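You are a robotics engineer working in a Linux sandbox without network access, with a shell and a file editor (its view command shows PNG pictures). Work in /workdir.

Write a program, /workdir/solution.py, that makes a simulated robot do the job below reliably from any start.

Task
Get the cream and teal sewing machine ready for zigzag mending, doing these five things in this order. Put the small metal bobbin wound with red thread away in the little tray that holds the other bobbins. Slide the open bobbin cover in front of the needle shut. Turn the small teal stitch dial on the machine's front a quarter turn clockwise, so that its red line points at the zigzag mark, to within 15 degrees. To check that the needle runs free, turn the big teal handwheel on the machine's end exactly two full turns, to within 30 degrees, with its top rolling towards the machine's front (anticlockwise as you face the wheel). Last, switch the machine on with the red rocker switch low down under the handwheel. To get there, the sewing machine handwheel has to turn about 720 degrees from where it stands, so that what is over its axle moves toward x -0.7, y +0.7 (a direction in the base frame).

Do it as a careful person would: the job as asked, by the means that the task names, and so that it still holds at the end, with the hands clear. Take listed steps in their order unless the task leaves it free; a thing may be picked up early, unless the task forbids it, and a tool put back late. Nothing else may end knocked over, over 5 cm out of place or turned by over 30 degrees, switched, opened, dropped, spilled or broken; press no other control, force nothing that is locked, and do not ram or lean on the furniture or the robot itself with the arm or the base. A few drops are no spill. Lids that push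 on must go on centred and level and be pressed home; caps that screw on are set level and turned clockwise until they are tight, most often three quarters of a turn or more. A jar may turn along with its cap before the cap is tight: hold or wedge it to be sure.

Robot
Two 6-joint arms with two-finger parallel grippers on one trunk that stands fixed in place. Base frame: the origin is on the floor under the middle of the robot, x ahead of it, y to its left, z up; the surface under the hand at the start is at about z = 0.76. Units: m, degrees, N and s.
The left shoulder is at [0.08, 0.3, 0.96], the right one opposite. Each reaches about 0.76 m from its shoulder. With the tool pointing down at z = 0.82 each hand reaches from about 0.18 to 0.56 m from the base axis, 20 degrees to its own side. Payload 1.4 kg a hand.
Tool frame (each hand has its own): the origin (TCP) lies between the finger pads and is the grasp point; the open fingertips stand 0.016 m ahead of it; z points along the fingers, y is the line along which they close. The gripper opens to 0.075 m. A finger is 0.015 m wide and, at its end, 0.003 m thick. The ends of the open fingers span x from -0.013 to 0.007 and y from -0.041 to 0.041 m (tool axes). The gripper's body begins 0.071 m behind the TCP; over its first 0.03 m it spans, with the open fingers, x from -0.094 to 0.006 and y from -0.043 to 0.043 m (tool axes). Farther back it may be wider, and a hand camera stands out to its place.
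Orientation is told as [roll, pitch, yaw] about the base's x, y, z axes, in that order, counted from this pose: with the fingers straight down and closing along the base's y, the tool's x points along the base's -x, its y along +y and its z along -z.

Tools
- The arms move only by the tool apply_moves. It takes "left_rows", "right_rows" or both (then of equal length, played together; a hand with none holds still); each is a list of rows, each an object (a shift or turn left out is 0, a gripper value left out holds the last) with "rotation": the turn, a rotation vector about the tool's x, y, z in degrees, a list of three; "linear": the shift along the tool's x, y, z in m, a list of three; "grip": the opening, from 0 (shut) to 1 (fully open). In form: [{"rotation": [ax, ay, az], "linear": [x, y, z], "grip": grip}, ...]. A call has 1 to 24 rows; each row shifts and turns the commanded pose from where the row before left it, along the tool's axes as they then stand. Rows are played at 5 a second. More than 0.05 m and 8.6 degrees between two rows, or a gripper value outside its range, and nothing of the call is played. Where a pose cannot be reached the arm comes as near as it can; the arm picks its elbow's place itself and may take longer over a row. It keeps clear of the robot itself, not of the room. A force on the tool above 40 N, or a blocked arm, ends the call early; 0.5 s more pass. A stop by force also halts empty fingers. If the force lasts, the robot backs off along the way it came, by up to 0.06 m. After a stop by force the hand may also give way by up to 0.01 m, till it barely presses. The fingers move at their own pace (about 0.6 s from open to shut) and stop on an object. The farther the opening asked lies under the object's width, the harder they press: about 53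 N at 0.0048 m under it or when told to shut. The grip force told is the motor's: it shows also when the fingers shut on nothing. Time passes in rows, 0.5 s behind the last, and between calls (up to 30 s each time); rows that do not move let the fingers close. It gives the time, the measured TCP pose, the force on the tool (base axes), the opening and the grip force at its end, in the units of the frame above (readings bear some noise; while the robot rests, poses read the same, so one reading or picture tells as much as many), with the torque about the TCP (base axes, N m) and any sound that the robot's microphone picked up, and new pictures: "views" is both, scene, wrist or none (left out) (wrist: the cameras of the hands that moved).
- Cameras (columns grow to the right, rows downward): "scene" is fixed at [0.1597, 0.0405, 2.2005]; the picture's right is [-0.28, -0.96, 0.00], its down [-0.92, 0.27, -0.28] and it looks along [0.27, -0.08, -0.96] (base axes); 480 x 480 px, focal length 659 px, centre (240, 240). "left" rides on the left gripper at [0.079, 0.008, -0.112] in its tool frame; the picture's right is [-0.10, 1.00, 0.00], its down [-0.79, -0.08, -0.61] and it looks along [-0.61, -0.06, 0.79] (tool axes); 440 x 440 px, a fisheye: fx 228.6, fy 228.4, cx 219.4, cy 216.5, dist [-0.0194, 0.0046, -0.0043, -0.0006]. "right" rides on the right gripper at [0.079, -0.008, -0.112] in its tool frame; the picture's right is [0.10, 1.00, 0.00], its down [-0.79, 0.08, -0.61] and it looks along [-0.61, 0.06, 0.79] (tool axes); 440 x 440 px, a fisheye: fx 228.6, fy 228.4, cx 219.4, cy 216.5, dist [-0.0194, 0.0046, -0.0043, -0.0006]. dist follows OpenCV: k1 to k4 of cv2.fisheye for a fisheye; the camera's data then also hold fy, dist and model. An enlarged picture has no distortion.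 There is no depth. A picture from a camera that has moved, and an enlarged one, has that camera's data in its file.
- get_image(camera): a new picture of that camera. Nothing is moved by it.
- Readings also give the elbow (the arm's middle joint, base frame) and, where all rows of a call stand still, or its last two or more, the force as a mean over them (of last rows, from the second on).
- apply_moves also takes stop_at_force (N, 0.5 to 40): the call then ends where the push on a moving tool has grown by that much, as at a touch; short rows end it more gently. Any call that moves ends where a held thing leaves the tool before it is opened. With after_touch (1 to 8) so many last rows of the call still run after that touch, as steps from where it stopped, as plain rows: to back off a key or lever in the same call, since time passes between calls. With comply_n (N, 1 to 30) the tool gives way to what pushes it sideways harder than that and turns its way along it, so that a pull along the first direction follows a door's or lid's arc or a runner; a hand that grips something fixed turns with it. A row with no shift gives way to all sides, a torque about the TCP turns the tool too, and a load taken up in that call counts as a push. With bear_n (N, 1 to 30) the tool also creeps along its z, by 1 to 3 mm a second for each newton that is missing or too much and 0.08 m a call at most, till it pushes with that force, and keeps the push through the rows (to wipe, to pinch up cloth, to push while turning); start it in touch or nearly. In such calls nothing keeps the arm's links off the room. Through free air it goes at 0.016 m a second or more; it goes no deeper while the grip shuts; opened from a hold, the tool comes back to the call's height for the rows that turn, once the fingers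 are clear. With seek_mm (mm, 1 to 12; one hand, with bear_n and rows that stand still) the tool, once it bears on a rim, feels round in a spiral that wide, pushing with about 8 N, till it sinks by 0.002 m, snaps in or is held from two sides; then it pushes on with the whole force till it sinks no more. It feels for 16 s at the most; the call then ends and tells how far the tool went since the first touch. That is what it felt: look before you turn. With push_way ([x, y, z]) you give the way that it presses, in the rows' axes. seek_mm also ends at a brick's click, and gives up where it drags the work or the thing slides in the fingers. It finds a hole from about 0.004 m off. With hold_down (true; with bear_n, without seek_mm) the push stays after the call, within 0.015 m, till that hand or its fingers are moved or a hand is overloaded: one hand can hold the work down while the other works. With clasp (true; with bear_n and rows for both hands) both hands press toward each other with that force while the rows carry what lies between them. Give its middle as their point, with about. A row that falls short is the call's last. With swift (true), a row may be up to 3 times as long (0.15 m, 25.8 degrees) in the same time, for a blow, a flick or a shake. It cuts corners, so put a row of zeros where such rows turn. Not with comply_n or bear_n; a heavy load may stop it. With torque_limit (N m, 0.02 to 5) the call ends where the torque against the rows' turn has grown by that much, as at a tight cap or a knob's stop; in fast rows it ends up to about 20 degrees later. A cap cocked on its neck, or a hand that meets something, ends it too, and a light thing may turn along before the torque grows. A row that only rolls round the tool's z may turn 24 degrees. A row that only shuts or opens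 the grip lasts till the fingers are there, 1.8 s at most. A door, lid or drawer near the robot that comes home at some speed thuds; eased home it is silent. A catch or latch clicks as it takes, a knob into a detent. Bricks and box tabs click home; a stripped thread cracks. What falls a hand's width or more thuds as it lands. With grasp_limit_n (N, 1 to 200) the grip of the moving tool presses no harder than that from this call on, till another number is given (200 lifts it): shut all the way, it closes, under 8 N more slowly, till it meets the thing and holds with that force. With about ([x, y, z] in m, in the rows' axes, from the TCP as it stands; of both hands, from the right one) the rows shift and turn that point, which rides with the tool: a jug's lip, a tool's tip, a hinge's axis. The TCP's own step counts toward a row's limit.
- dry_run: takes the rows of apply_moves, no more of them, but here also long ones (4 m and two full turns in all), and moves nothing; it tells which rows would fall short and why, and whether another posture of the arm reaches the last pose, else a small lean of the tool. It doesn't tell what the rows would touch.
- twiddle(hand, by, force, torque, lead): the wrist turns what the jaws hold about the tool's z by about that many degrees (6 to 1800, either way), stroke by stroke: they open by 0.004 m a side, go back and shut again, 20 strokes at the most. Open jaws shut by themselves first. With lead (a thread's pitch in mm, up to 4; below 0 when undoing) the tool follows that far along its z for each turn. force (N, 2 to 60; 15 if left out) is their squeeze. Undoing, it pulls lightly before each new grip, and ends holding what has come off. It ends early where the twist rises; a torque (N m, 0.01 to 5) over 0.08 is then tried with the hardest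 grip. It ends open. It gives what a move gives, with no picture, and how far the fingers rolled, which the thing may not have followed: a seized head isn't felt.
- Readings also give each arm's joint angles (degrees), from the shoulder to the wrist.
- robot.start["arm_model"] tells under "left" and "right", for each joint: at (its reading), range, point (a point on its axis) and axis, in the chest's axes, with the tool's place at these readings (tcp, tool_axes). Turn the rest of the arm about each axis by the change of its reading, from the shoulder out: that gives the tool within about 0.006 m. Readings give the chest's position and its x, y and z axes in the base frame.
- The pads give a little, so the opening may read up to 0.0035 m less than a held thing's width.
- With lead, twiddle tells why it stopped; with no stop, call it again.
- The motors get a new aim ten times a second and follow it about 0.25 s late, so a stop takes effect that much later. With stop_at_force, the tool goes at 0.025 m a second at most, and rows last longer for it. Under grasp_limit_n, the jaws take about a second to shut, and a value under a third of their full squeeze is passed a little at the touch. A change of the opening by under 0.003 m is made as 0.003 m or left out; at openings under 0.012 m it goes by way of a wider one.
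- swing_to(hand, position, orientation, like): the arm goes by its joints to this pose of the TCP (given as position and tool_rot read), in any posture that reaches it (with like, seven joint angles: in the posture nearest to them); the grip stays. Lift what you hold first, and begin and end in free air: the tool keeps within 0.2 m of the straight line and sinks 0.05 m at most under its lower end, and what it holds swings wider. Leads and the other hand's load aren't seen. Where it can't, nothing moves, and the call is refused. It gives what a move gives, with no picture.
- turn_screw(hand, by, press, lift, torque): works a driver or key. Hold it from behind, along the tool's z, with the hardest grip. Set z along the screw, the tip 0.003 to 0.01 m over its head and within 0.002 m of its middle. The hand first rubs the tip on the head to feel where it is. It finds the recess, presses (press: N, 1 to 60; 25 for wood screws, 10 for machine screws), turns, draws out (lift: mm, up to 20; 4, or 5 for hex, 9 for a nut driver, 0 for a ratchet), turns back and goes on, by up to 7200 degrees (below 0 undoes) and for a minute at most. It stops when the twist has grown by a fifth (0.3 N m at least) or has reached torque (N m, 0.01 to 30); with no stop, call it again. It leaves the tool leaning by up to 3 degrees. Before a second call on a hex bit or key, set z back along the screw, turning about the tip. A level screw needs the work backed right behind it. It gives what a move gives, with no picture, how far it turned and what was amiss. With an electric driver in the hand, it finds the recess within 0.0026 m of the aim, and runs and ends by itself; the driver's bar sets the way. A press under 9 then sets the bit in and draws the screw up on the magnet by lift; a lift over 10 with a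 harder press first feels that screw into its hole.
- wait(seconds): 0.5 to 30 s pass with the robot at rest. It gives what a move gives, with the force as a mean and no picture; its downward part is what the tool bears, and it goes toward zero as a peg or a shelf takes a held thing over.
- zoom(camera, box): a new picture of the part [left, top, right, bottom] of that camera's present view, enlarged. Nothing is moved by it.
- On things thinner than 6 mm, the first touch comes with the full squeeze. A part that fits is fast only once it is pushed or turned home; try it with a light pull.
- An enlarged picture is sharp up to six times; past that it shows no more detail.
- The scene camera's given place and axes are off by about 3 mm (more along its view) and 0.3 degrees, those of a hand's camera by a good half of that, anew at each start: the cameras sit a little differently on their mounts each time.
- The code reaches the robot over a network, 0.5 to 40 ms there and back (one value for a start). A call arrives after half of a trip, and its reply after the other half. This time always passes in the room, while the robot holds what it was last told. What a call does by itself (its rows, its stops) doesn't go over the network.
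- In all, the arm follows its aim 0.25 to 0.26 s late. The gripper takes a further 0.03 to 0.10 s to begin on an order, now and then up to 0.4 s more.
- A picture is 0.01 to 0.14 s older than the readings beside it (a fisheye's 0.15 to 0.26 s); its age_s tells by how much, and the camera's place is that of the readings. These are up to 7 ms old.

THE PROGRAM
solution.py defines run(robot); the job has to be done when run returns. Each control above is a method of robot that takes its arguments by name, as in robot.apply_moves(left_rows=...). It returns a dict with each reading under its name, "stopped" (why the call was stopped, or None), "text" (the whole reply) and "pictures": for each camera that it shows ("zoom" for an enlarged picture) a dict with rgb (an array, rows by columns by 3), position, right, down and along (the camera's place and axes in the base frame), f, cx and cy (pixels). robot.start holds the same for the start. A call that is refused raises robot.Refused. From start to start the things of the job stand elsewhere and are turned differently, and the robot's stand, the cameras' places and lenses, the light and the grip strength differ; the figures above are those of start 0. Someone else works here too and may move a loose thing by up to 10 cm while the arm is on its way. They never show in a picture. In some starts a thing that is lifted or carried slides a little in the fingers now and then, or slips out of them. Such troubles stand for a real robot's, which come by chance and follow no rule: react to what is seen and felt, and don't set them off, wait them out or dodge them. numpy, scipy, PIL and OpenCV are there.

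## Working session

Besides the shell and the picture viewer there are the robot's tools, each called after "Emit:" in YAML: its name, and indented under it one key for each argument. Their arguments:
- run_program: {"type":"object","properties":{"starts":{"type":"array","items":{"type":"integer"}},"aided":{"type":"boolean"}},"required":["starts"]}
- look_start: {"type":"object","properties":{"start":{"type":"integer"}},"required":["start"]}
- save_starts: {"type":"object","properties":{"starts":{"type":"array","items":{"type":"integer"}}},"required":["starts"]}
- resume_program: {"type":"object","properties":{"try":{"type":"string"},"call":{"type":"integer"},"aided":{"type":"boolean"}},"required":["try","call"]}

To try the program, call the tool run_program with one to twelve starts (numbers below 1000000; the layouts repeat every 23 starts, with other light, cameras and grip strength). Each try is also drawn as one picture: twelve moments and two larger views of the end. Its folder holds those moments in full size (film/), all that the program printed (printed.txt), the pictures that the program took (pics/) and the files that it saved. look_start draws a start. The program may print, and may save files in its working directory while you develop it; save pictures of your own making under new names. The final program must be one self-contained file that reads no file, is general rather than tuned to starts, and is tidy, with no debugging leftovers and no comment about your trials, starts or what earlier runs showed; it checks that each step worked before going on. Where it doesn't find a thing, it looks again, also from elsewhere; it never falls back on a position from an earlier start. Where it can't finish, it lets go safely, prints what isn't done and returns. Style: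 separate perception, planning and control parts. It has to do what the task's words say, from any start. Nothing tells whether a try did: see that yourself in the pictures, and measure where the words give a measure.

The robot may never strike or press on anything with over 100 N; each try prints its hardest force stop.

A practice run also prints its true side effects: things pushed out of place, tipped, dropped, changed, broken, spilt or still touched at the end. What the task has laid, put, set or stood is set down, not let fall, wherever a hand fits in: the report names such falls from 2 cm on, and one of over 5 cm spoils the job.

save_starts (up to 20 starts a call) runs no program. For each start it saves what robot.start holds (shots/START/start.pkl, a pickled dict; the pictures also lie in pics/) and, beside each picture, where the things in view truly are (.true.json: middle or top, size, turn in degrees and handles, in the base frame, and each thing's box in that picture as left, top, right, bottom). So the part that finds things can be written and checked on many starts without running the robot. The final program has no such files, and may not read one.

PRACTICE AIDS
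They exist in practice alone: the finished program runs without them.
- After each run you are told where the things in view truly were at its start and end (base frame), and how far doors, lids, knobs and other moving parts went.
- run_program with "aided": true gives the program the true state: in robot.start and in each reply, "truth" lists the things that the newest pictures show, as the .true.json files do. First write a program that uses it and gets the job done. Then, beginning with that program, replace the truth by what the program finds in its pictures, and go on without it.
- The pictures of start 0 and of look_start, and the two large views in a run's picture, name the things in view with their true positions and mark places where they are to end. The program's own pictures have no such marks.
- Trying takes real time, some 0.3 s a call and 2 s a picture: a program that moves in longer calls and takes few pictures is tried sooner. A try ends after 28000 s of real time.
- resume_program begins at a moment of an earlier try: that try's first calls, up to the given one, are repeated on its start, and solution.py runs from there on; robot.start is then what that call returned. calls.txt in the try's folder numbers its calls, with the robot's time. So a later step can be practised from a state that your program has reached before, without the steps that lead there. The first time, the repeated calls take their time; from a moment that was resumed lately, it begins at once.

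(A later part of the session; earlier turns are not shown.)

```bash
cd /workdir; cat dev/base.py dev/load.py dev/t_scene.py; cat solution.py | head -150
```

```text
import numpy as np, cv2, pickle, json, math
from scipy.spatial.transform import Rotation as Rot
np.set_printoptions(precision=4,suppress=True,linewidth=160)
DOWN=np.diag([-1.,1,-1])
R0=np.array([[0,0,1.],[0,1,0],[-1,0,0]])
SIDE={'left':-1,'right':1}
LO=np.array([-148,-88,2,-88,2,-118.]);HI=np.array([173,118,175,88,178,118.])
WT=np.array([0.044,0,0.1663])
def rv(v): return Rot.from_rotvec(np.asarray(v,float),degrees=True).as_matrix()
def Rx(a): return rv([a,0,0])
def Ry(a): return rv([0,a,0])
def Rz(a): return rv([0,0,a])
def logr(R): return Rot.from_matrix(R).as_rotvec(degrees=True)
def unit(v): v=np.asarray(v,float); return v/np.linalg.norm(v)
def fk(h,q,full=False):
    s=SIDE[h]; A=Rz(s*q[0]); p0=np.array([0.06,-0.3*s,0.96]); p1=p0+A@[0.02,0,0]
    A=A@Ry(q[1]-90); p2=p1+A@[0.264,0,0]
    A=A@Ry(q[2]); p3=p2+A@[0.245,0,0.06]
    A=A@Ry(q[3]); p4=p3+A@[0.074,0,0]
    R=A@Rz(-s*(q[4]-90))@Rx(s*q[5])@R0
    p=p4+R@WT
    return (p,R,[p1,p2,p3,p4]) if full else (p,R)
def ik(h,p,R):
    s=SIDE[h]; W=p-R@WT-np.array([0.06,-0.3*s,0.96])
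    a=math.degrees(math.atan2(W[1],W[0])); M=Rz(-a)@R@R0.T
    z=M[:,0]; yaw=math.degrees(math.asin(np.clip(z[1],-1,1))); pit=math.degrees(math.atan2(-z[2],z[0]))
    N=Rz(-yaw)@Ry(-pit)@M; roll=math.degrees(math.atan2(N[2,1],N[1,1]))
    r=math.hypot(W[0],W[1])-0.02-0.074*math.cos(math.radians(pit)); zz=W[2]+0.074*math.sin(math.radians(pit))
    L1=0.264;L2=math.hypot(.245,.06);d=math.hypot(r,zz)
    c=(d*d-L1*L1-L2*L2)/(2*L1*L2)
    if abs(c)>1: return None
    b=math.acos(c); e=math.atan2(zz,r)+math.atan2(L2*math.sin(b),L1+L2*math.cos(b))
    q2=90-math.degrees(e); q3=math.degrees(b+math.atan2(.06,.245))
    return np.array([s*a,q2,q3,pit-(q2-90)-q3,90-s*yaw,s*roll])
def ok(q,m=0): return q is not None and np.all(q>LO+m) and np.all(q<HI-m)
def aim(az,el,roll=0):
    "tool z at azimuth az, pitched down by el; roll about tool z"
    return Rz(az)@Ry(el)@R0@Rz(roll)
def pose(r,h): return np.array(r[h+'_position']),Rot.from_euler('xyz',r[h+'_tool_rot'],degrees=True).as_matrix()@DOWN
def joints(r,h): return np.delete(np.array(r[h+'_joint angles']),2)
def q7(q): return [float(x) for x in np.insert(q,2,0)]
def rpy(R): return [float(x) for x in Rot.from_matrix(R@DOWN).as_euler('xyz',degrees=True)]
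def rows_between(poses,step=0.03,turn=6):
    rows=[]
    for (p0,A),(p1,B) in zip(poses[:-1],poses[1:]):
        w=logr(A.T@B); n=max(1,math.ceil(max(np.linalg.norm(p1-p0)/step,np.linalg.norm(w)/turn)))
        for k in range(n):
            C=A@rv(w*k/n)
            rows.append(dict(linear=(C.T@(p1-p0)/n).tolist(),rotation=(w/n).tolist()))
    return rows
def proj(P,c):
    d=np.asarray(P,float)-c['position']; X=d@np.array([c['right'],c['down'],c['along']]).T
    if c.get('model')=='fisheye':
        r=np.hypot(X[...,0],X[...,1])+1e-12; t=np.arctan2(r,X[...,2]); k=c['dist']
        td=t*(1+k[0]*t**2+k[1]*t**4+k[2]*t**6+k[3]*t**8)
        return np.stack([c['cx']+c['f']*td*X[...,0]/r,c['cy']+c['fy']*td*X[...,1]/r],-1)
    return np.stack([c['cx']+c['f']*X[...,0]/X[...,2],c['cy']+c['f']*X[...,1]/X[...,2]],-1)
def true_frame(T):
    w=[t for t in T if 'handwheel' in t['name']][0]
    ym=unit(-np.array(w['axis']));xm=np.cross(ym,[0,0,1])
    return np.array(w['pivot'])*[1,1,0],np.array([xm,ym,[0,0,1]]).T
def loadpic(f):
    from PIL import Image
    c=json.load(open(f[:-4]+'.json'))
    c={k:(np.array(v) if isinstance(v,list) else v) for k,v in c.items()}
    c['rgb']=np.array(Image.open(f).convert('RGB')); return c
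class Rig:
    def __init__(s,robot): s.robot=robot; s.r=robot.start
    def play(s,h,rows,**k):
        for i in range(0,len(rows),24):
            s.r=s.robot.apply_moves(**{h+'_rows':rows[i:i+24]},**k)
            if s.r['stopped']: print('STOP',s.r['stopped']); break
        return s.r
    def line(s,h,p,R,step=0.03,turn=6,**k):
        return s.play(h,rows_between([pose(s.r,h),(p,R)],step,turn),**k)
    def jmove(s,h,q,**k):
        q0=joints(s.r,h); n=max(1,int(np.abs(q-q0).max()/3)+1)
        return s.play(h,rows_between([fk(h,q0+(q-q0)*i/n) for i in range(n+1)],0.045,8),**k)
    def err(s,h,p,R):
        a,A=pose(s.r,h); return (a-p)*1000,logr(A@R.T)
import glob,pickle,json,sys,time
for f in sorted(glob.glob('/workdir/src/[a-z]_*.py')): exec(compile(open(f).read(),f,'exec'))
from PIL import Image
np.set_printoptions(precision=4,suppress=True,linewidth=160)
def true_station(T):
    w=[t for t in T if 'handwheel' in t['name']][0]
    ym=unit(-np.array(w['axis']));xm=np.cross(ym,[0,0,1])
    return Pose(np.array(w['pivot'])*[1,1,0],np.array([xm,ym,[0,0,1]]).T)
def draw(fit,k,size=480):
    pic=fit.pictures[k]; z=size/pic.size; im=cv2.resize(pic.rgb*(.75+.25*pic.free[...,None]),(size,size),interpolation=cv2.INTER_CUBIC).clip(0,255).astype(np.uint8)
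    for m in fit._outlines(pic):
        for u in m.pixels*z: cv2.circle(im,(int(u[0]*8-4),int(u[1]*8-4)),8,(255,0,255),-1,cv2.LINE_AA,3)
    return im
def sheet(ims,cols,out='view/a.png'):
    ims=list(ims)
    while len(ims)%cols: ims.append(ims[0]*0)
    Image.fromarray(np.vstack([np.hstack(ims[i:i+cols]) for i in range(0,len(ims),cols)])).save(out)
exec(open('/workdir/dev/load.py').read())
for s in range(23):
    st=pickle.load(open(f'shots/{s}/start.pkl','rb')); T=true_station(json.load(open(f'shots/{s}/pics/000_scene.true.json'))['things'])
    pic=Picture(st['pictures']['scene']); t=time.time(); g=guess_machine(pic); m=locate_machine([pic],g); t1=time.time()
    tr=locate_tray([pic],m.inverse) if m else None
    print(s,((g.p-T.p)*1000).round(),round(g.yaw-T.yaw),m and (((m.p-T.p)*1000).round(1),round(m.yaw-T.yaw,2)),tr and (((tr.p-[-.25,.37,0])*1000).round(1),round(tr.yaw,1)),round(t1-t,1),round(time.time()-t1,1))
for d in sorted(glob.glob('runs/006_*')):
    D=pickle.load(open(d+'/log.pkl','rb')); P=[Picture(c) for c in D['log'][0]['pics']]
    m=locate_machine(P[:2],guess_machine(P[0])); tr=locate_tray([P[0],P[6]],m.inverse); print(m.p-D['o'],m.yaw,tr.p,tr.yaw)
    print((bobbins_in_tray(P[6],m.inverse,tr)*1000).round(1).tolist())
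    print(D['B'],list(red_spots(P[1],m.inverse,.768)))
import numpy as np, cv2, pickle, json, math
from scipy.spatial.transform import Rotation as Rot
np.set_printoptions(precision=4,suppress=True,linewidth=160)
DOWN=np.diag([-1.,1,-1])
R0=np.array([[0,0,1.],[0,1,0],[-1,0,0]])
SIDE={'left':-1,'right':1}
LO=np.array([-148,-88,2,-88,2,-118.]);HI=np.array([173,118,175,88,178,118.])
WT=np.array([0.044,0,0.1663])
def rv(v): return Rot.from_rotvec(np.asarray(v,float),degrees=True).as_matrix()
def Rx(a): return rv([a,0,0])
def Ry(a): return rv([0,a,0])
def Rz(a): return rv([0,0,a])
def logr(R): return Rot.from_matrix(R).as_rotvec(degrees=True)
def unit(v): v=np.asarray(v,float); return v/np.linalg.norm(v)
def fk(h,q,full=False):
    s=SIDE[h]; A=Rz(s*q[0]); p0=np.array([0.06,-0.3*s,0.96]); p1=p0+A@[0.02,0,0]
    A=A@Ry(q[1]-90); p2=p1+A@[0.264,0,0]
    A=A@Ry(q[2]); p3=p2+A@[0.245,0,0.06]
    A=A@Ry(q[3]); p4=p3+A@[0.074,0,0]
    R=A@Rz(-s*(q[4]-90))@Rx(s*q[5])@R0
    p=p4+R@WT
    return (p,R,[p1,p2,p3,p4]) if full else (p,R)
def ik(h,p,R):
    s=SIDE[h]; W=p-R@WT-np.array([0.06,-0.3*s,0.96])
    a=math.degrees(math.atan2(W[1],W[0])); M=Rz(-a)@R@R0.T
    z=M[:,0]; yaw=math.degrees(math.asin(np.clip(z[1],-1,1))); pit=math.degrees(math.atan2(-z[2],z[0]))
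    N=Rz(-yaw)@Ry(-pit)@M; roll=math.degrees(math.atan2(N[2,1],N[1,1]))
    r=math.hypot(W[0],W[1])-0.02-0.074*math.cos(math.radians(pit)); zz=W[2]+0.074*math.sin(math.radians(pit))
    L1=0.264;L2=math.hypot(.245,.06);d=math.hypot(r,zz)
    c=(d*d-L1*L1-L2*L2)/(2*L1*L2)
    if abs(c)>1: return None
    b=math.acos(c); e=math.atan2(zz,r)+math.atan2(L2*math.sin(b),L1+L2*math.cos(b))
    q2=90-math.degrees(e); q3=math.degrees(b+math.atan2(.06,.245))
    return np.array([s*a,q2,q3,pit-(q2-90)-q3,90-s*yaw,s*roll])
def ok(q,m=0): return q is not None and np.all(q>LO+m) and np.all(q<HI-m)
def aim(az,el,roll=0):
    "tool z at azimuth az, pitched down by el; roll about tool z"
    return Rz(az)@Ry(el)@R0@Rz(roll)
def pose(r,h): return np.array(r[h+'_position']),Rot.from_euler('xyz',r[h+'_tool_rot'],degrees=True).as_matrix()@DOWN
def joints(r,h): return np.delete(np.array(r[h+'_joint angles']),2)
def q7(q): return [float(x) for x in np.insert(q,2,0)]
def rpy(R): return [float(x) for x in Rot.from_matrix(R@DOWN).as_euler('xyz',degrees=True)]
def rows_between(poses,step=0.03,turn=6):
    rows=[]
    for (p0,A),(p1,B) in zip(poses[:-1],poses[1:]):
        w=logr(A.T@B); n=max(1,math.ceil(max(np.linalg.norm(p1-p0)/step,np.linalg.norm(w)/turn)))
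        for k in range(n):
            C=A@rv(w*k/n)
            rows.append(dict(linear=(C.T@(p1-p0)/n).tolist(),rotation=(w/n).tolist()))
    return rows
def proj(P,c):
    d=np.asarray(P,float)-c['position']; X=d@np.array([c['right'],c['down'],c['along']]).T
    if c.get('model')=='fisheye':
        r=np.hypot(X[...,0],X[...,1])+1e-12; t=np.arctan2(r,X[...,2]); k=c['dist']
        td=t*(1+k[0]*t**2+k[1]*t**4+k[2]*t**6+k[3]*t**8)
        return np.stack([c['cx']+c['f']*td*X[...,0]/r,c['cy']+c['fy']*td*X[...,1]/r],-1)
    return np.stack([c['cx']+c['f']*X[...,0]/X[...,2],c['cy']+c['f']*X[...,1]/X[...,2]],-1)
def true_frame(T):
    w=[t for t in T if 'handwheel' in t['name']][0]
    ym=unit(-np.array(w['axis']));xm=np.cross(ym,[0,0,1])
    return np.array(w['pivot'])*[1,1,0],np.array([xm,ym,[0,0,1]]).T
def loadpic(f):
    from PIL import Image
    c=json.load(open(f[:-4]+'.json'))
    c={k:(np.array(v) if isinstance(v,list) else v) for k,v in c.items()}
    c['rgb']=np.array(Image.open(f).convert('RGB')); return c
class Rig:
    def __init__(s,robot): s.robot=robot; s.r=robot.start
    def play(s,h,rows,**k):
        for i in range(0,len(rows),24):
            s.r=s.robot.apply_moves(**{h+'_rows':rows[i:i+24]},**k)
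            if s.r['stopped']: print('STOP',s.r['stopped']); break
        return s.r
    def line(s,h,p,R,step=0.03,turn=6,**k):
        return s.play(h,rows_between([pose(s.r,h),(p,R)],step,turn),**k)
    def jmove(s,h,q,**k):
        q0=joints(s.r,h); n=max(1,int(np.abs(q-q0).max()/3)+1)
        return s.play(h,rows_between([fk(h,q0+(q-q0)*i/n) for i in range(n+1)],0.045,8),**k)
    def err(s,h,p,R):
        a,A=pose(s.r,h); return (a-p)*1000,logr(A@R.T)
def run(robot):
    g=Rig(robot); o,M=true_frame(robot.start['truth']); log=[]; lag=[]
    S=robot.start['pictures']['scene']
    cmd={h:pose(g.r,h) for h in SIDE}
    def rd(): return {k:v for k,v in g.r.items() if k not in('pictures','arm_model')}
    def zoom(cam,c,P,half):
        u=proj(o+M@P,c); n=c['rgb'].shape[0]; u=np.clip(u,half,n-half)
        return robot.zoom(camera=cam,box=[int(u[0]-half),int(u[1]-half),int(u[0]+half),int(u[1]+half)])['pictures']['zoom']
    def swing(h,q):
        p,R=fk(h,q); q0=joints(g.r,h)
        g.r=robot.swing_to(hand=h,position=p.tolist(),orientation=rpy(R),like=q7(q))
        print('swing',g.r['clock'],g.r['stopped'],(q-q0).round(0),(joints(g.r,h)-q).round(2),g.err(h,p,R))
        cmd[h]=(p,R)
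    def jm(h,q):
        q0=ik(h,*cmd[h]); n=max(1,int(np.abs(q-q0).max()/3)+1)
        g.play(h,rows_between([fk(h,q0+(q-q0)*i/n) for i in range(n+1)],0.045,8)+[dict(linear=[0,0,0])])
        cmd[h]=fk(h,q)
        print('jm',h,g.r['clock'],g.r['stopped'],(q-q0).round(0),(joints(g.r,h)-q).round(2),g.err(h,*cmd[h])[0].round(1))
        lag.append((h,q0,q,ik(h,*pose(g.r,h))))
    g.r=robot.apply_moves(right_rows=[dict(linear=[0,0,-0.025])]*4,left_rows=[dict(linear=[0,0,-0.025])]*4)
    for h in SIDE: swing(h,ik(h,np.array([0.30,-0.36*SIDE[h],1.02]),aim(0,60)))
    pics=[robot.get_image(camera='scene')['pictures']['scene'],zoom('scene',S,[-0.08,0.2,0.9],150)]
    for P in [(-.08,.057,.96),(0,-.012,1.0),(0,.33,1.0),(-.14,.34,.834),(-.25,.34,.77),(0,.13,1.06)]: pics.append(zoom('scene',S,P,42))
    log.append(dict(cam='scene',pics=pics,r=rd()))
    b=[t for t in robot.start['truth'] if t['name']=='bobbin'][0]; B=M.T@(np.array(b['centre'])-o)
    a0=np.degrees(np.arctan2(M[1,0],M[0,0]))
    views=[('left',B+[0,0,.10],-a0-10,55,0,B),('left',B+[0,0,.045],-a0-10,55,0,B),('left',(-.25,.36,.83),-a0,50,0,(-.25,.37,.77)),
           ('left',(-.22,.35,.90),-a0*.6,30,60,(-.146,.34,.834)),('left',(-.19,.35,.86),-a0*.6,25,80,(-.146,.34,.834)),('left',(-.25,.2,.98),-10,10,0,(-.06,.33,.98)),
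           ('left',(-.2,.06,.98),0,5,-45,(-.08,.057,.96)),('left',(-.125,.057,.97),0,5,45,(-.08,.057,.96)),
           ('right',(-.08,-.12,1.0),55,0,-90,(0,-.02,1.0)),('right',(-.02,-.06,1.0),55,0,-90,(0,-.02,1.0)),('right',(-.06,-.08,.9),55,20,-100,(-.02,0,.805))]
    for h,P,az,el,roll,Z in views:
        R=M@aim(az,el,roll); p=o+M@P-R@[0,0,.016]; q=ik(h,p,R)
        if not ok(q,2): print('skip',P,q); continue
        if h=='right' and log[-1]['cam']=='left': 
            jm('left',ik('left',o+M@[-.25,.15,1.0],M@aim(0,10,0))); jm('left',ik('left',np.array([0.30,0.36,1.02]),aim(0,60)))
        jm(h,q)
        c=robot.get_image(camera=h)['pictures'][h]
        log.append(dict(cam=h,pics=[c,zoom(h,c,Z,75)],r=rd()))
    pickle.dump(dict(o=o,M=M,B=B,log=log,lag=lag),open('log.pkl','wb'))
```

View /workdir/start0/pics/000_scene.png

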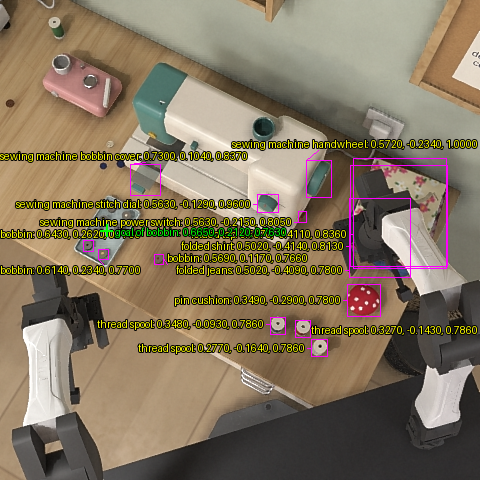

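```bash
cd /workdir; ls runs/006_start21 runs/006_start21/pics runs/006_start21/film; cat shots/21/pics/000_scene.true.json | head -c 5000; cat dev/tile.py
```

```text
runs/006_start21:
calls.txt
film
film.png
log.pkl
pics
printed.txt
solution.py

runs/006_start21/film:
00_0s.png
01_4s.png
02_10s.png
03_16s.png
04_25s.png
05_30s.png
06_35s.png
07_42s.png
08_47s.png
09_54s.png
10_61s.png
11_61s.png

runs/006_start21/pics:
000_left.json
000_left.png
000_right.json
000_right.png
000_scene.json
000_scene.png
004_scene.json
004_scene.png
005_zoom.json
005_zoom.png
006_zoom.json
006_zoom.png
007_zoom.json
007_zoom.png
008_zoom.json
008_zoom.png
009_zoom.json
009_zoom.png
010_zoom.json
010_zoom.png
011_zoom.json
011_zoom.png
013_left.json
013_left.png
014_zoom.json
014_zoom.png
017_left.json
017_left.png
018_zoom.json
018_zoom.png
020_left.json
020_left.png
021_zoom.json
021_zoom.png
024_left.json
024_left.png
025_zoom.json
025_zoom.png
027_left.json
027_left.png
028_zoom.json
028_zoom.png
032_left.json
032_left.png
033_zoom.json
033_zoom.png
036_left.json
036_left.png
037_zoom.json
037_zoom.png
041_left.json
041_left.png
042_zoom.json
042_zoom.png
051_right.json
051_right.png
052_zoom.json
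052_zoom.png
055_right.json
055_right.png
056_zoom.json
056_zoom.png
{"time_s": 0.0, "things": [{"name": "bobbin", "centre": [0.443, 0.195, 0.766], "size": [0.021, 0.021, 0.012], "yaw": 89.0, "tilt": 0, "foot_top_z": [0.76, 0.772], "box": [226, 243, 237, 255]}, {"name": "bobbin tray", "top": [0.42, 0.32, 0.763], "size": [0.132, 0.072], "yaw": 180.0}, {"name": "sewing machine bobbin cover", "centre": [0.543, 0.29, 0.837], "handles": [[0.524, 0.29, 0.834]], "moves": "slides", "axis": [-1.0, 0.0, 0.0], "now": 0.042, "shut_open": [0.0, 0.042], "box": [279, 183, 313, 204]}, {"name": "sewing machine stitch dial", "centre": [0.59, 0.007, 0.96], "handles": [[0.586, 0.007, 0.96]], "moves": "turns", "axis": [1.0, 0.0, 0.0], "pivot": [0.6, 0.007, 0.96], "now": 0.0, "shut_open": [0.0, 180.0], "box": [301, 253, 318, 281]}, {"name": "sewing machine handwheel", "centre": [0.67, -0.062, 1.0], "handles": [[0.67, -0.063, 1.0]], "moves": "turns", "axis": [0.0, -1.0, 0.0], "pivot": [0.67, -0.05, 1.0], "now": -0.0, "shut_open": [0.0, 360.0], "box": [341, 271, 400, 317]}, {"name": "sewing machine power switch", "centre": [0.65, -0.054, 0.805], "handles": [[0.65, -0.057, 0.794]], "moves": "turns", "axis": [-1.0, 0.0, 0.0], "pivot": [0.65, -0.054, 0.805], "now": -7.0, "shut_open": [-7.0, 7.0], "box": [330, 362, 344, 376]}, {"name": "bobbin", "centre": [0.369, 0.3, 0.77], "size": [0.021, 0.021, 0.012], "yaw": 90.0, "tilt": 0, "foot_top_z": [0.764, 0.776], "box": [199, 199, 210, 210]}, {"name": "bobbin", "centre": [0.403, 0.34, 0.77], "size": [0.021, 0.021, 0.012], "yaw": 90.0, "tilt": 0, "foot_top_z": [0.764, 0.776], "box": [220, 188, 230, 199]}, {"name": "bobbin", "centre": [0.437, 0.3, 0.77], "size": [0.021, 0.021, 0.012], "yaw": 90.0, "tilt": 0, "foot_top_z": [0.764, 0.776], "box": [233, 203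, 244, 215]}, {"name": "bobbin", "centre": [0.369, 0.34, 0.77], "size": [0.021, 0.021, 0.012], "yaw": 90.0, "tilt": 0, "foot_top_z": [0.764, 0.776], "box": [204, 186, 214, 197]}, {"name": "bobbin tray", "centre": [0.42, 0.32, 0.766], "size": [0.15, 0.09, 0.012], "yaw": 180.0, "tilt": 0, "foot_top_z": [0.76, 0.772], "box": [191, 182, 271, 223]}, {"name": "thread spool", "centre": [0.412, -0.22, 0.786], "size": [0.029, 0.028, 0.052], "yaw": -180.0, "tilt": 0, "foot_top_z": [0.76, 0.812]}, {"name": "bobbin", "centre": [0.437, 0.34, 0.77], "size": [0.021, 0.021, 0.012], "yaw": 90.0, "tilt": 0, "foot_top_z": [0.764, 0.776], "box": [237, 190, 247, 201]}, {"name": "bobbin", "centre": [0.471, 0.3, 0.77], "size": [0.021, 0.021, 0.012], "yaw": 90.0, "tilt": 0, "foot_top_z": [0.764, 0.776], "box": [250, 205, 261, 217]}, {"name": "bobbin", "centre": [0.471, 0.34, 0.77], "size": [0.021, 0.021, 0.012], "yaw": 90.0, "tilt": 0, "foot_top_z": [0.764, 0.776], "box": [253, 192, 263, 203]}, {"name": "thread spool", "centre": [0.432, -0.17, 0.786], "size": [0.029, 0.028, 0.052], "yaw": -180.0, "tilt": 0, "foot_top_z": [0.76, 0.812]}]}import sys, numpy as np, cv2, glob, os
from PIL import Image
def tile(files,out,cols=3,size=None):
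    ims=[]
    for f in files:
        im=np.array(Image.open(f).convert('RGB'))
        s=size or 480
        if im.shape[0]!=s or im.shape[1]!=s:
            k=s/max(im.shape[:2]); im=cv2.resize(im,None,fx=k,fy=k,interpolation=cv2.INTER_CUBIC if k>1 else cv2.INTER_AREA)
            c=np.zeros((s,s,3),np.uint8); c[:im.shape[0],:im.shape[1]]=im[:s,:s]; im=c
        im=np.ascontiguousarray(im)
        cv2.putText(im,(f.split('/')[1] if f.startswith('runs') else '')+' '+os.path.basename(f)[:-4],(3,14),0,0.45,(255,255,0),1)
        ims.append(im)
    while len(ims)%cols: ims.append(ims[0]*0)
    Image.fromarray(np.vstack([np.hstack(ims[i:i+cols]) for i in range(0,len(ims),cols)])).save(out)
if __name__=='__main__':
    tile(sys.argv[4:],sys.argv[1],int(sys.argv[2]),int(sys.argv[3]))
```

```bash
cd /workdir; python dev/tile.py view/a.png 4 380 runs/006_start21/pics/0{13_left,14_zoom,20_left,21_zoom,27_left,28_zoom,41_left,42_zoom,51_right,52_zoom,55_right,56_zoom}.png
```

```text
(no output)
```

View /workdir/view/a.png

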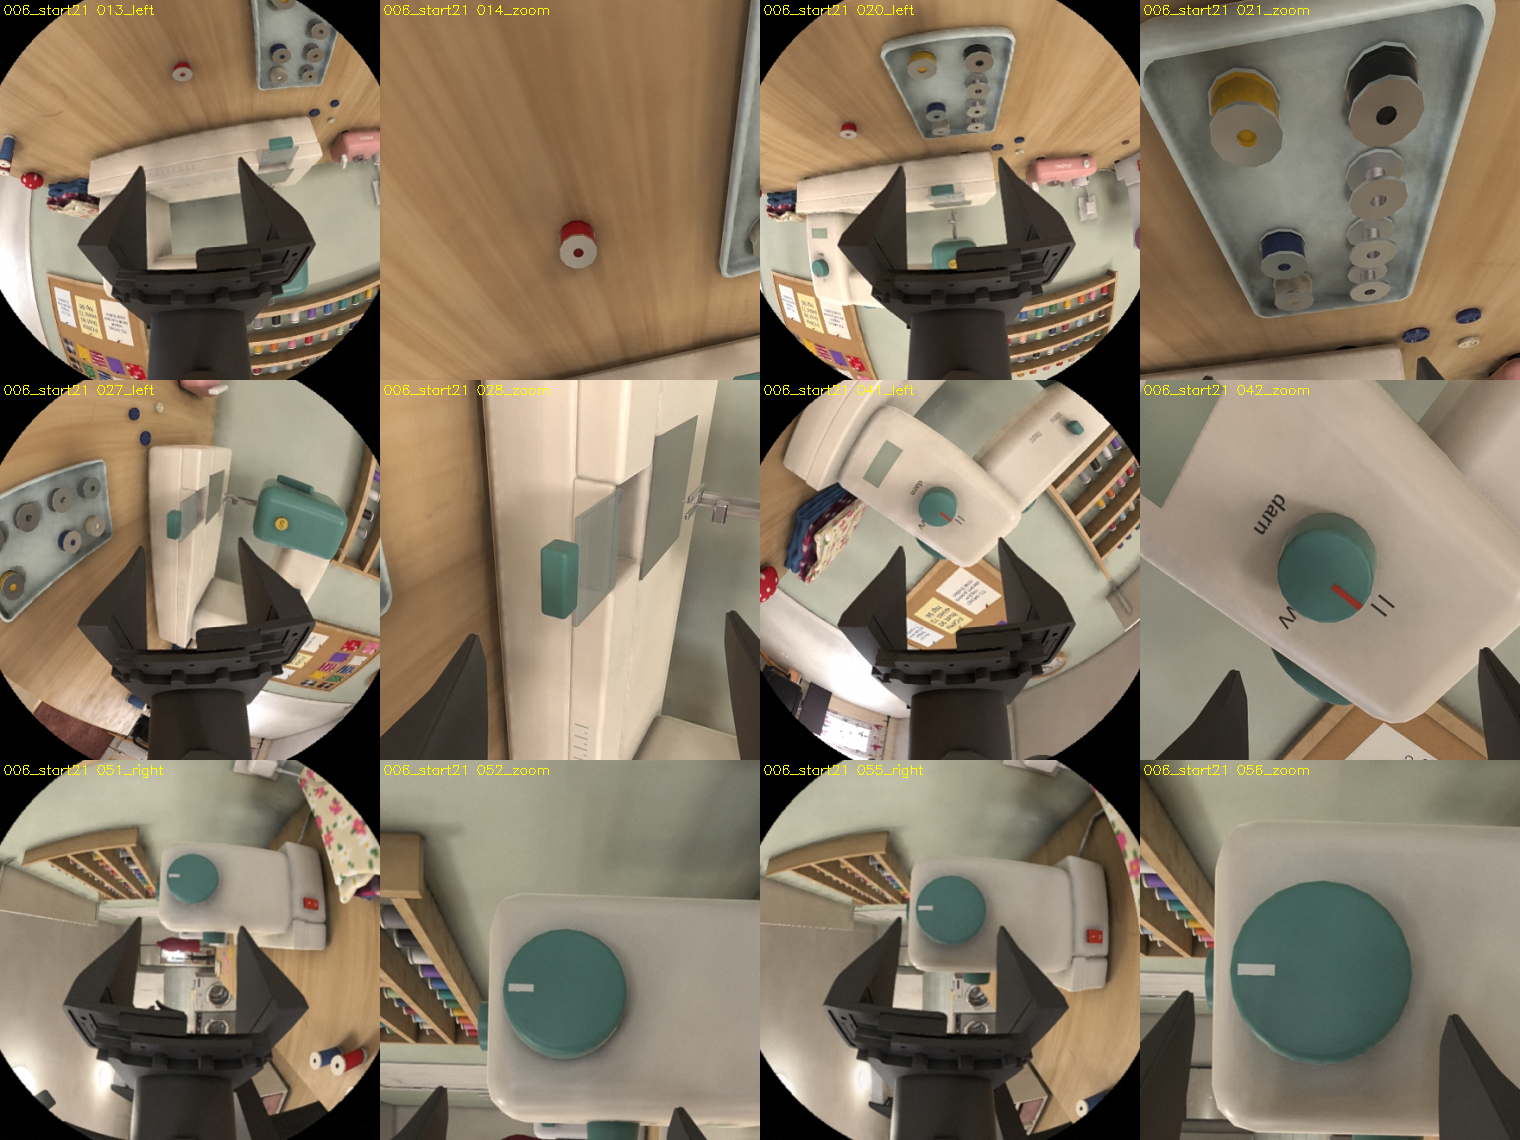

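```bash
cd /workdir; cat > dev/t_lag.py <<'E'
exec(open('/workdir/dev/load.py').read())
for d in sorted(glob.glob('runs/006_*')):
    D=pickle.load(open(d+'/log.pkl','rb')); print(d)
    for h,q0,q,qr in D['lag']: print(h[0],(q-q0).round(0),((q-qr)*np.sign(q-q0)).round(2))
print({(tuple(s['chest position']),str(s['chest axes'])) for s in (pickle.load(open(f'shots/{k}/start.pkl','rb')) for k in range(23))})
s=pickle.load(open(f'shots/0/start.pkl','rb')); print(s.keys()); print(s['arm_model']['right'])
E
python dev/t_lag.py
```

```text
runs/006_start21
l [ 34.  32.   7. -45.  12.  20.] [0.17 0.56 0.27 0.3  0.35 0.17]
l [  0.   7.   6. -13.   0.   0.] [ 0.11  0.93 -0.31  0.    0.    0.13]
l [-19. -12.  13.  -6.  -5.  -7.] [0.04 0.23 0.19 0.36 0.13 0.26]
l [ 11.  -9.  11. -22.   9. -54.] [0.15 0.45 0.37 0.2  0.13 0.36]
l [  1.  22.   2. -30.   1. -20.] [0.15 0.33 0.51 0.96 0.15 0.46]
l [ 23. -35.   1.  19.  13.  80.] [0.31 0.21 0.16 0.29 0.29 0.16]
l [ 16.  33. -23. -13.  26.  47.] [0.3  0.46 0.19 0.7  0.4  0.37]
l [ -2.  18. -26.   8.  -2. -90.] [ 0.04  0.45  0.1  -0.12  0.04  0.35]
l [ -2. -39.  34.  11.  -3.  49.] [-0.04  0.79  0.68  0.25 -0.    0.28]
l [-62. -18. -25.  90. -52. -25.] [0.16 0.64 0.21 0.33 0.01 0.42]
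r [  18.   52.    8. -121.  -46.  -75.] [ 0.21  0.25  0.33 -0.26  0.39  0.68]
r [  7.  10. -19.   8.   7.   0.] [ 0.09  0.63  0.31  0.12  0.09 -0.  ]
runs/006_start4
l [ 38.  70. -51. -25.  15.  24.] [0.04 0.73 0.41 0.29 0.18 0.12]
l [  0.   3.   7. -10.   0.   0.] [0.04 0.68 0.6  0.57 0.   0.  ]
l [-11.   2.  -6.  -1.   0.  -1.] [ 0.18  1.08  1.45 -0.46 -0.09  0.2 ]
l [  3. -14.  27. -34. -10. -70.] [0.01 1.02 0.28 0.21 0.22 0.43]
l [  2.  10.   1. -16.   2. -19.] [0.13 0.73 0.48 0.76 0.02 0.24]
l [ -6. -30.  24.  -5. -43.  71.] [0.15 0.72 0.32 0.25 0.22 0.3 ]
l [ 22.   1.   9. -20.  31.  54.] [0.03 0.36 0.72 0.77 0.16 0.54]
l [ 11.  13. -17.   5.  11. -89.] [0.1  0.65 0.5  0.28 0.02 0.4 ]
l [-21. -21.  14.  13. -20.  41.] [0.33 0.84 0.75 0.14 0.46 0.36]
l [-38. -34.  -8.  92.  15. -11.] [0.02 0.18 0.46 0.02 0.35 0.1 ]
r [  34.   20.   53. -134.   15.  -75.] [0.18 0.28 0.37 0.55 0.18 0.39]
r [ -5.  15. -18.   3.  -5.   0.] [ 0.42  0.48  0.47  0.59  0.62 -0.  ]
r [ 5.  2.  7. 11.  4. -8.] [-0.1   0.46 -0.2   0.68 -0.    0.57]
runs/006_start9
l [ 32.  52. -21. -37.  11.  19.] [0.17 0.83 0.89 0.21 0.36 0.04]
l [  0.   5.   5. -11.   0.   0.] [0.02 0.67 0.52 0.57 0.   0.04]
l [-16. -12.  17. -10.  -4.  -5.] [-0.06  0.86  0.64  0.68  0.01  0.09]
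l [  8.  -8.  13. -25.   6. -56.] [0.1  0.68 0.54 0.67 0.04 0.28]
l [  1.  15.   0. -20.   1. -20.] [0.1  0.7  0.23 0.56 0.22 0.2 ]
l [ 16. -26.   7.   4.   6.  79.] [0.19 0.63 0.42 0.21 0.08 0.12]
l [ 16.  24. -24.  -4.  26.  47.] [0.1  0.64 0.57 0.56 0.34 0.29]
l [  1.  20. -32.  13.   1. -90.] [0.15 0.84 0.66 0.33 0.14 0.37]
l [ -5. -37.  42.  -0.  -6.  48.] [0.46 0.71 0.43 0.   0.37 0.26]
l [-50. -34.  -7.  91. -41. -21.] [0.3  0.35 0.57 0.58 0.29 0.29]
r [  18.   68.  -22. -107.  -46.  -75.] [0.16 0.68 0.55 0.3  0.44 0.36]
r [  6.  13. -26.  13.   6.   0.] [ 0.11  0.84  0.62  0.53  0.11 -0.  ]
{((0.0, -0.0002, 0.9598), '[[1.0, 0.0, 0.0], [0.0, 1.0, 0.0], [0.0, 0.0, 1.0]]'), ((-0.0001, 0.0, 0.9602), '[[1.0, 0.0, 0.0], [0.0, 1.0, 0.0], [0.0, 0.0, 1.0]]'), ((-0.0001, -0.0001, 0.96), '[[1.0, 0.0, 0.0], [0.0, 1.0, 0.0], [0.0, 0.0, 1.0]]'), ((0.0001, 0.0, 0.9599), '[[1.0, 0.0, 0.0], [0.0, 1.0, 0.0], [0.0, 0.0, 1.0]]'), ((0.0, -0.0002, 0.96), '[[1.0, 0.0, 0.0], [0.0, 1.0, 0.0], [0.0, 0.0, 1.0]]'), ((0.0001, 0.0002, 0.9601), '[[1.0, 0.0, 0.0], [0.0, 1.0, 0.0], [0.0, 0.0, 1.0]]'), ((0.0001, 0.0, 0.9601), '[[1.0, 0.0, 0.0], [0.0, 1.0, 0.0], [0.0, 0.0, 1.0]]'), ((0.0, -0.0001, 0.9601), '[[1.0, 0.0, 0.0], [0.0, 1.0, 0.0], [0.0, 0.0, 1.0]]'), ((0.0002, 0.0, 0.9598), '[[1.0, 0.0, 0.0], [0.0, 1.0, 0.0], [0.0, 0.0, 1.0]]'), ((0.0, 0.0001, 0.9599), '[[1.0, 0.0, 0.0], [0.0, 1.0, 0.0], [0.0, 0.0, 1.0]]'), ((0.0, -0.0001, 0.9603), '[[1.0, 0.0, 0.0], [0.0, 1.0, 0.0], [0.0, 0.0, 1.0]]'), ((0.0001, -0.0002, 0.96), '[[1.0, 0.0, 0.0], [0.0, 1.0, 0.0], [0.0, 0.0, 1.0]]'), ((-0.0001, 0.0002, 0.9599), '[[1.0, 0.0, 0.0], [0.0, 1.0, 0.0], [0.0, 0.0, 1.0]]'), ((0.0002, -0.0, 0.96), '[[1.0, 0.0, 0.0], [0.0, 1.0, 0.0], [0.0, 0.0, 1.0]]'), ((0.0001, -0.0001, 0.96), '[[1.0, 0.0, 0.0], [0.0, 1.0, 0.0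], [0.0, 0.0, 1.0]]'), ((0.0002, 0.0001, 0.96), '[[1.0, 0.0, 0.0], [0.0, 1.0, 0.0], [0.0, 0.0, 1.0]]'), ((0.0, 0.0001, 0.9601), '[[1.0, 0.0, 0.0], [0.0, 1.0, 0.0], [0.0, 0.0, 1.0]]'), ((0.0002, -0.0002, 0.96), '[[1.0, 0.0, 0.0], [0.0, 1.0, 0.0], [0.0, 0.0, 1.0]]'), ((0.0002, -0.0001, 0.96), '[[1.0, 0.0, 0.0], [0.0, 1.0, 0.0], [0.0, 0.0, 1.0]]'), ((0.0001, -0.0, 0.96), '[[1.0, 0.0, 0.0], [0.0, 1.0, 0.0], [0.0, 0.0, 1.0]]'), ((-0.0002, -0.0001, 0.9601), '[[1.0, 0.0, 0.0], [0.0, 1.0, 0.0], [0.0, 0.0, 1.0]]'), ((-0.0001, -0.0, 0.9601), '[[1.0, 0.0, 0.0], [0.0, 1.0, 0.0], [0.0, 0.0, 1.0]]'), ((0.0, -0.0001, 0.9599), '[[1.0, 0.0, 0.0], [0.0, 1.0, 0.0], [0.0, 0.0, 1.0]]')}
dict_keys(['stopped', 'text', 'clock', 'left_position', 'left_tool_rot', 'left_wrist_force', 'left_wrist_torque', 'left_finger_gap', 'left_finger_force', 'left_joint angles', 'left_elbow', 'right_position', 'right_tool_rot', 'right_wrist_force', 'right_wrist_torque', 'right_finger_gap', 'right_finger_force', 'right_joint angles', 'right_elbow', 'chest position', 'chest axes', 'pictures', 'arm_model'])
{'at': [-0.26, 26.75, 0.0, 93.42, 59.87, 90.22, -0.27], 'range': [[-148.0, 173.0], [-88.0, 118.0], [0.0, 0.0], [2.0, 175.0], [-88.0, 88.0], [2.0, 178.0], [-118.0, 118.0]], 'point': [[0.06, -0.3, -0.0409], [0.08, -0.3001, 0.0], [0.08, -0.3001, 0.0], [0.1988, -0.3006, 0.2357], [0.4408, -0.3017, 0.1645], [0.4802, -0.3019, 0.0905], [0.4407, -0.3018, 0.0552]], 'axis': [[0.0, 0.0, 1.0], [0.0045, 1.0, 0.0], [0.0, 0.0, 0.0], [0.0045, 1.0, 0.0], [0.0045, 1.0, 0.0], [-1.0, 0.0045, 0.0007], [-0.0007, -0.0037, -1.0]], 'slides': [False, False, False, False, False, False, False], 'tcp': [0.3966, -0.3023, -0.0758], 'tool_axes': [[-1.0, -0.0003, 0.0007], [-0.0003, 1.0, -0.0038], [-0.0007, -0.0037, -1.0]]}
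```

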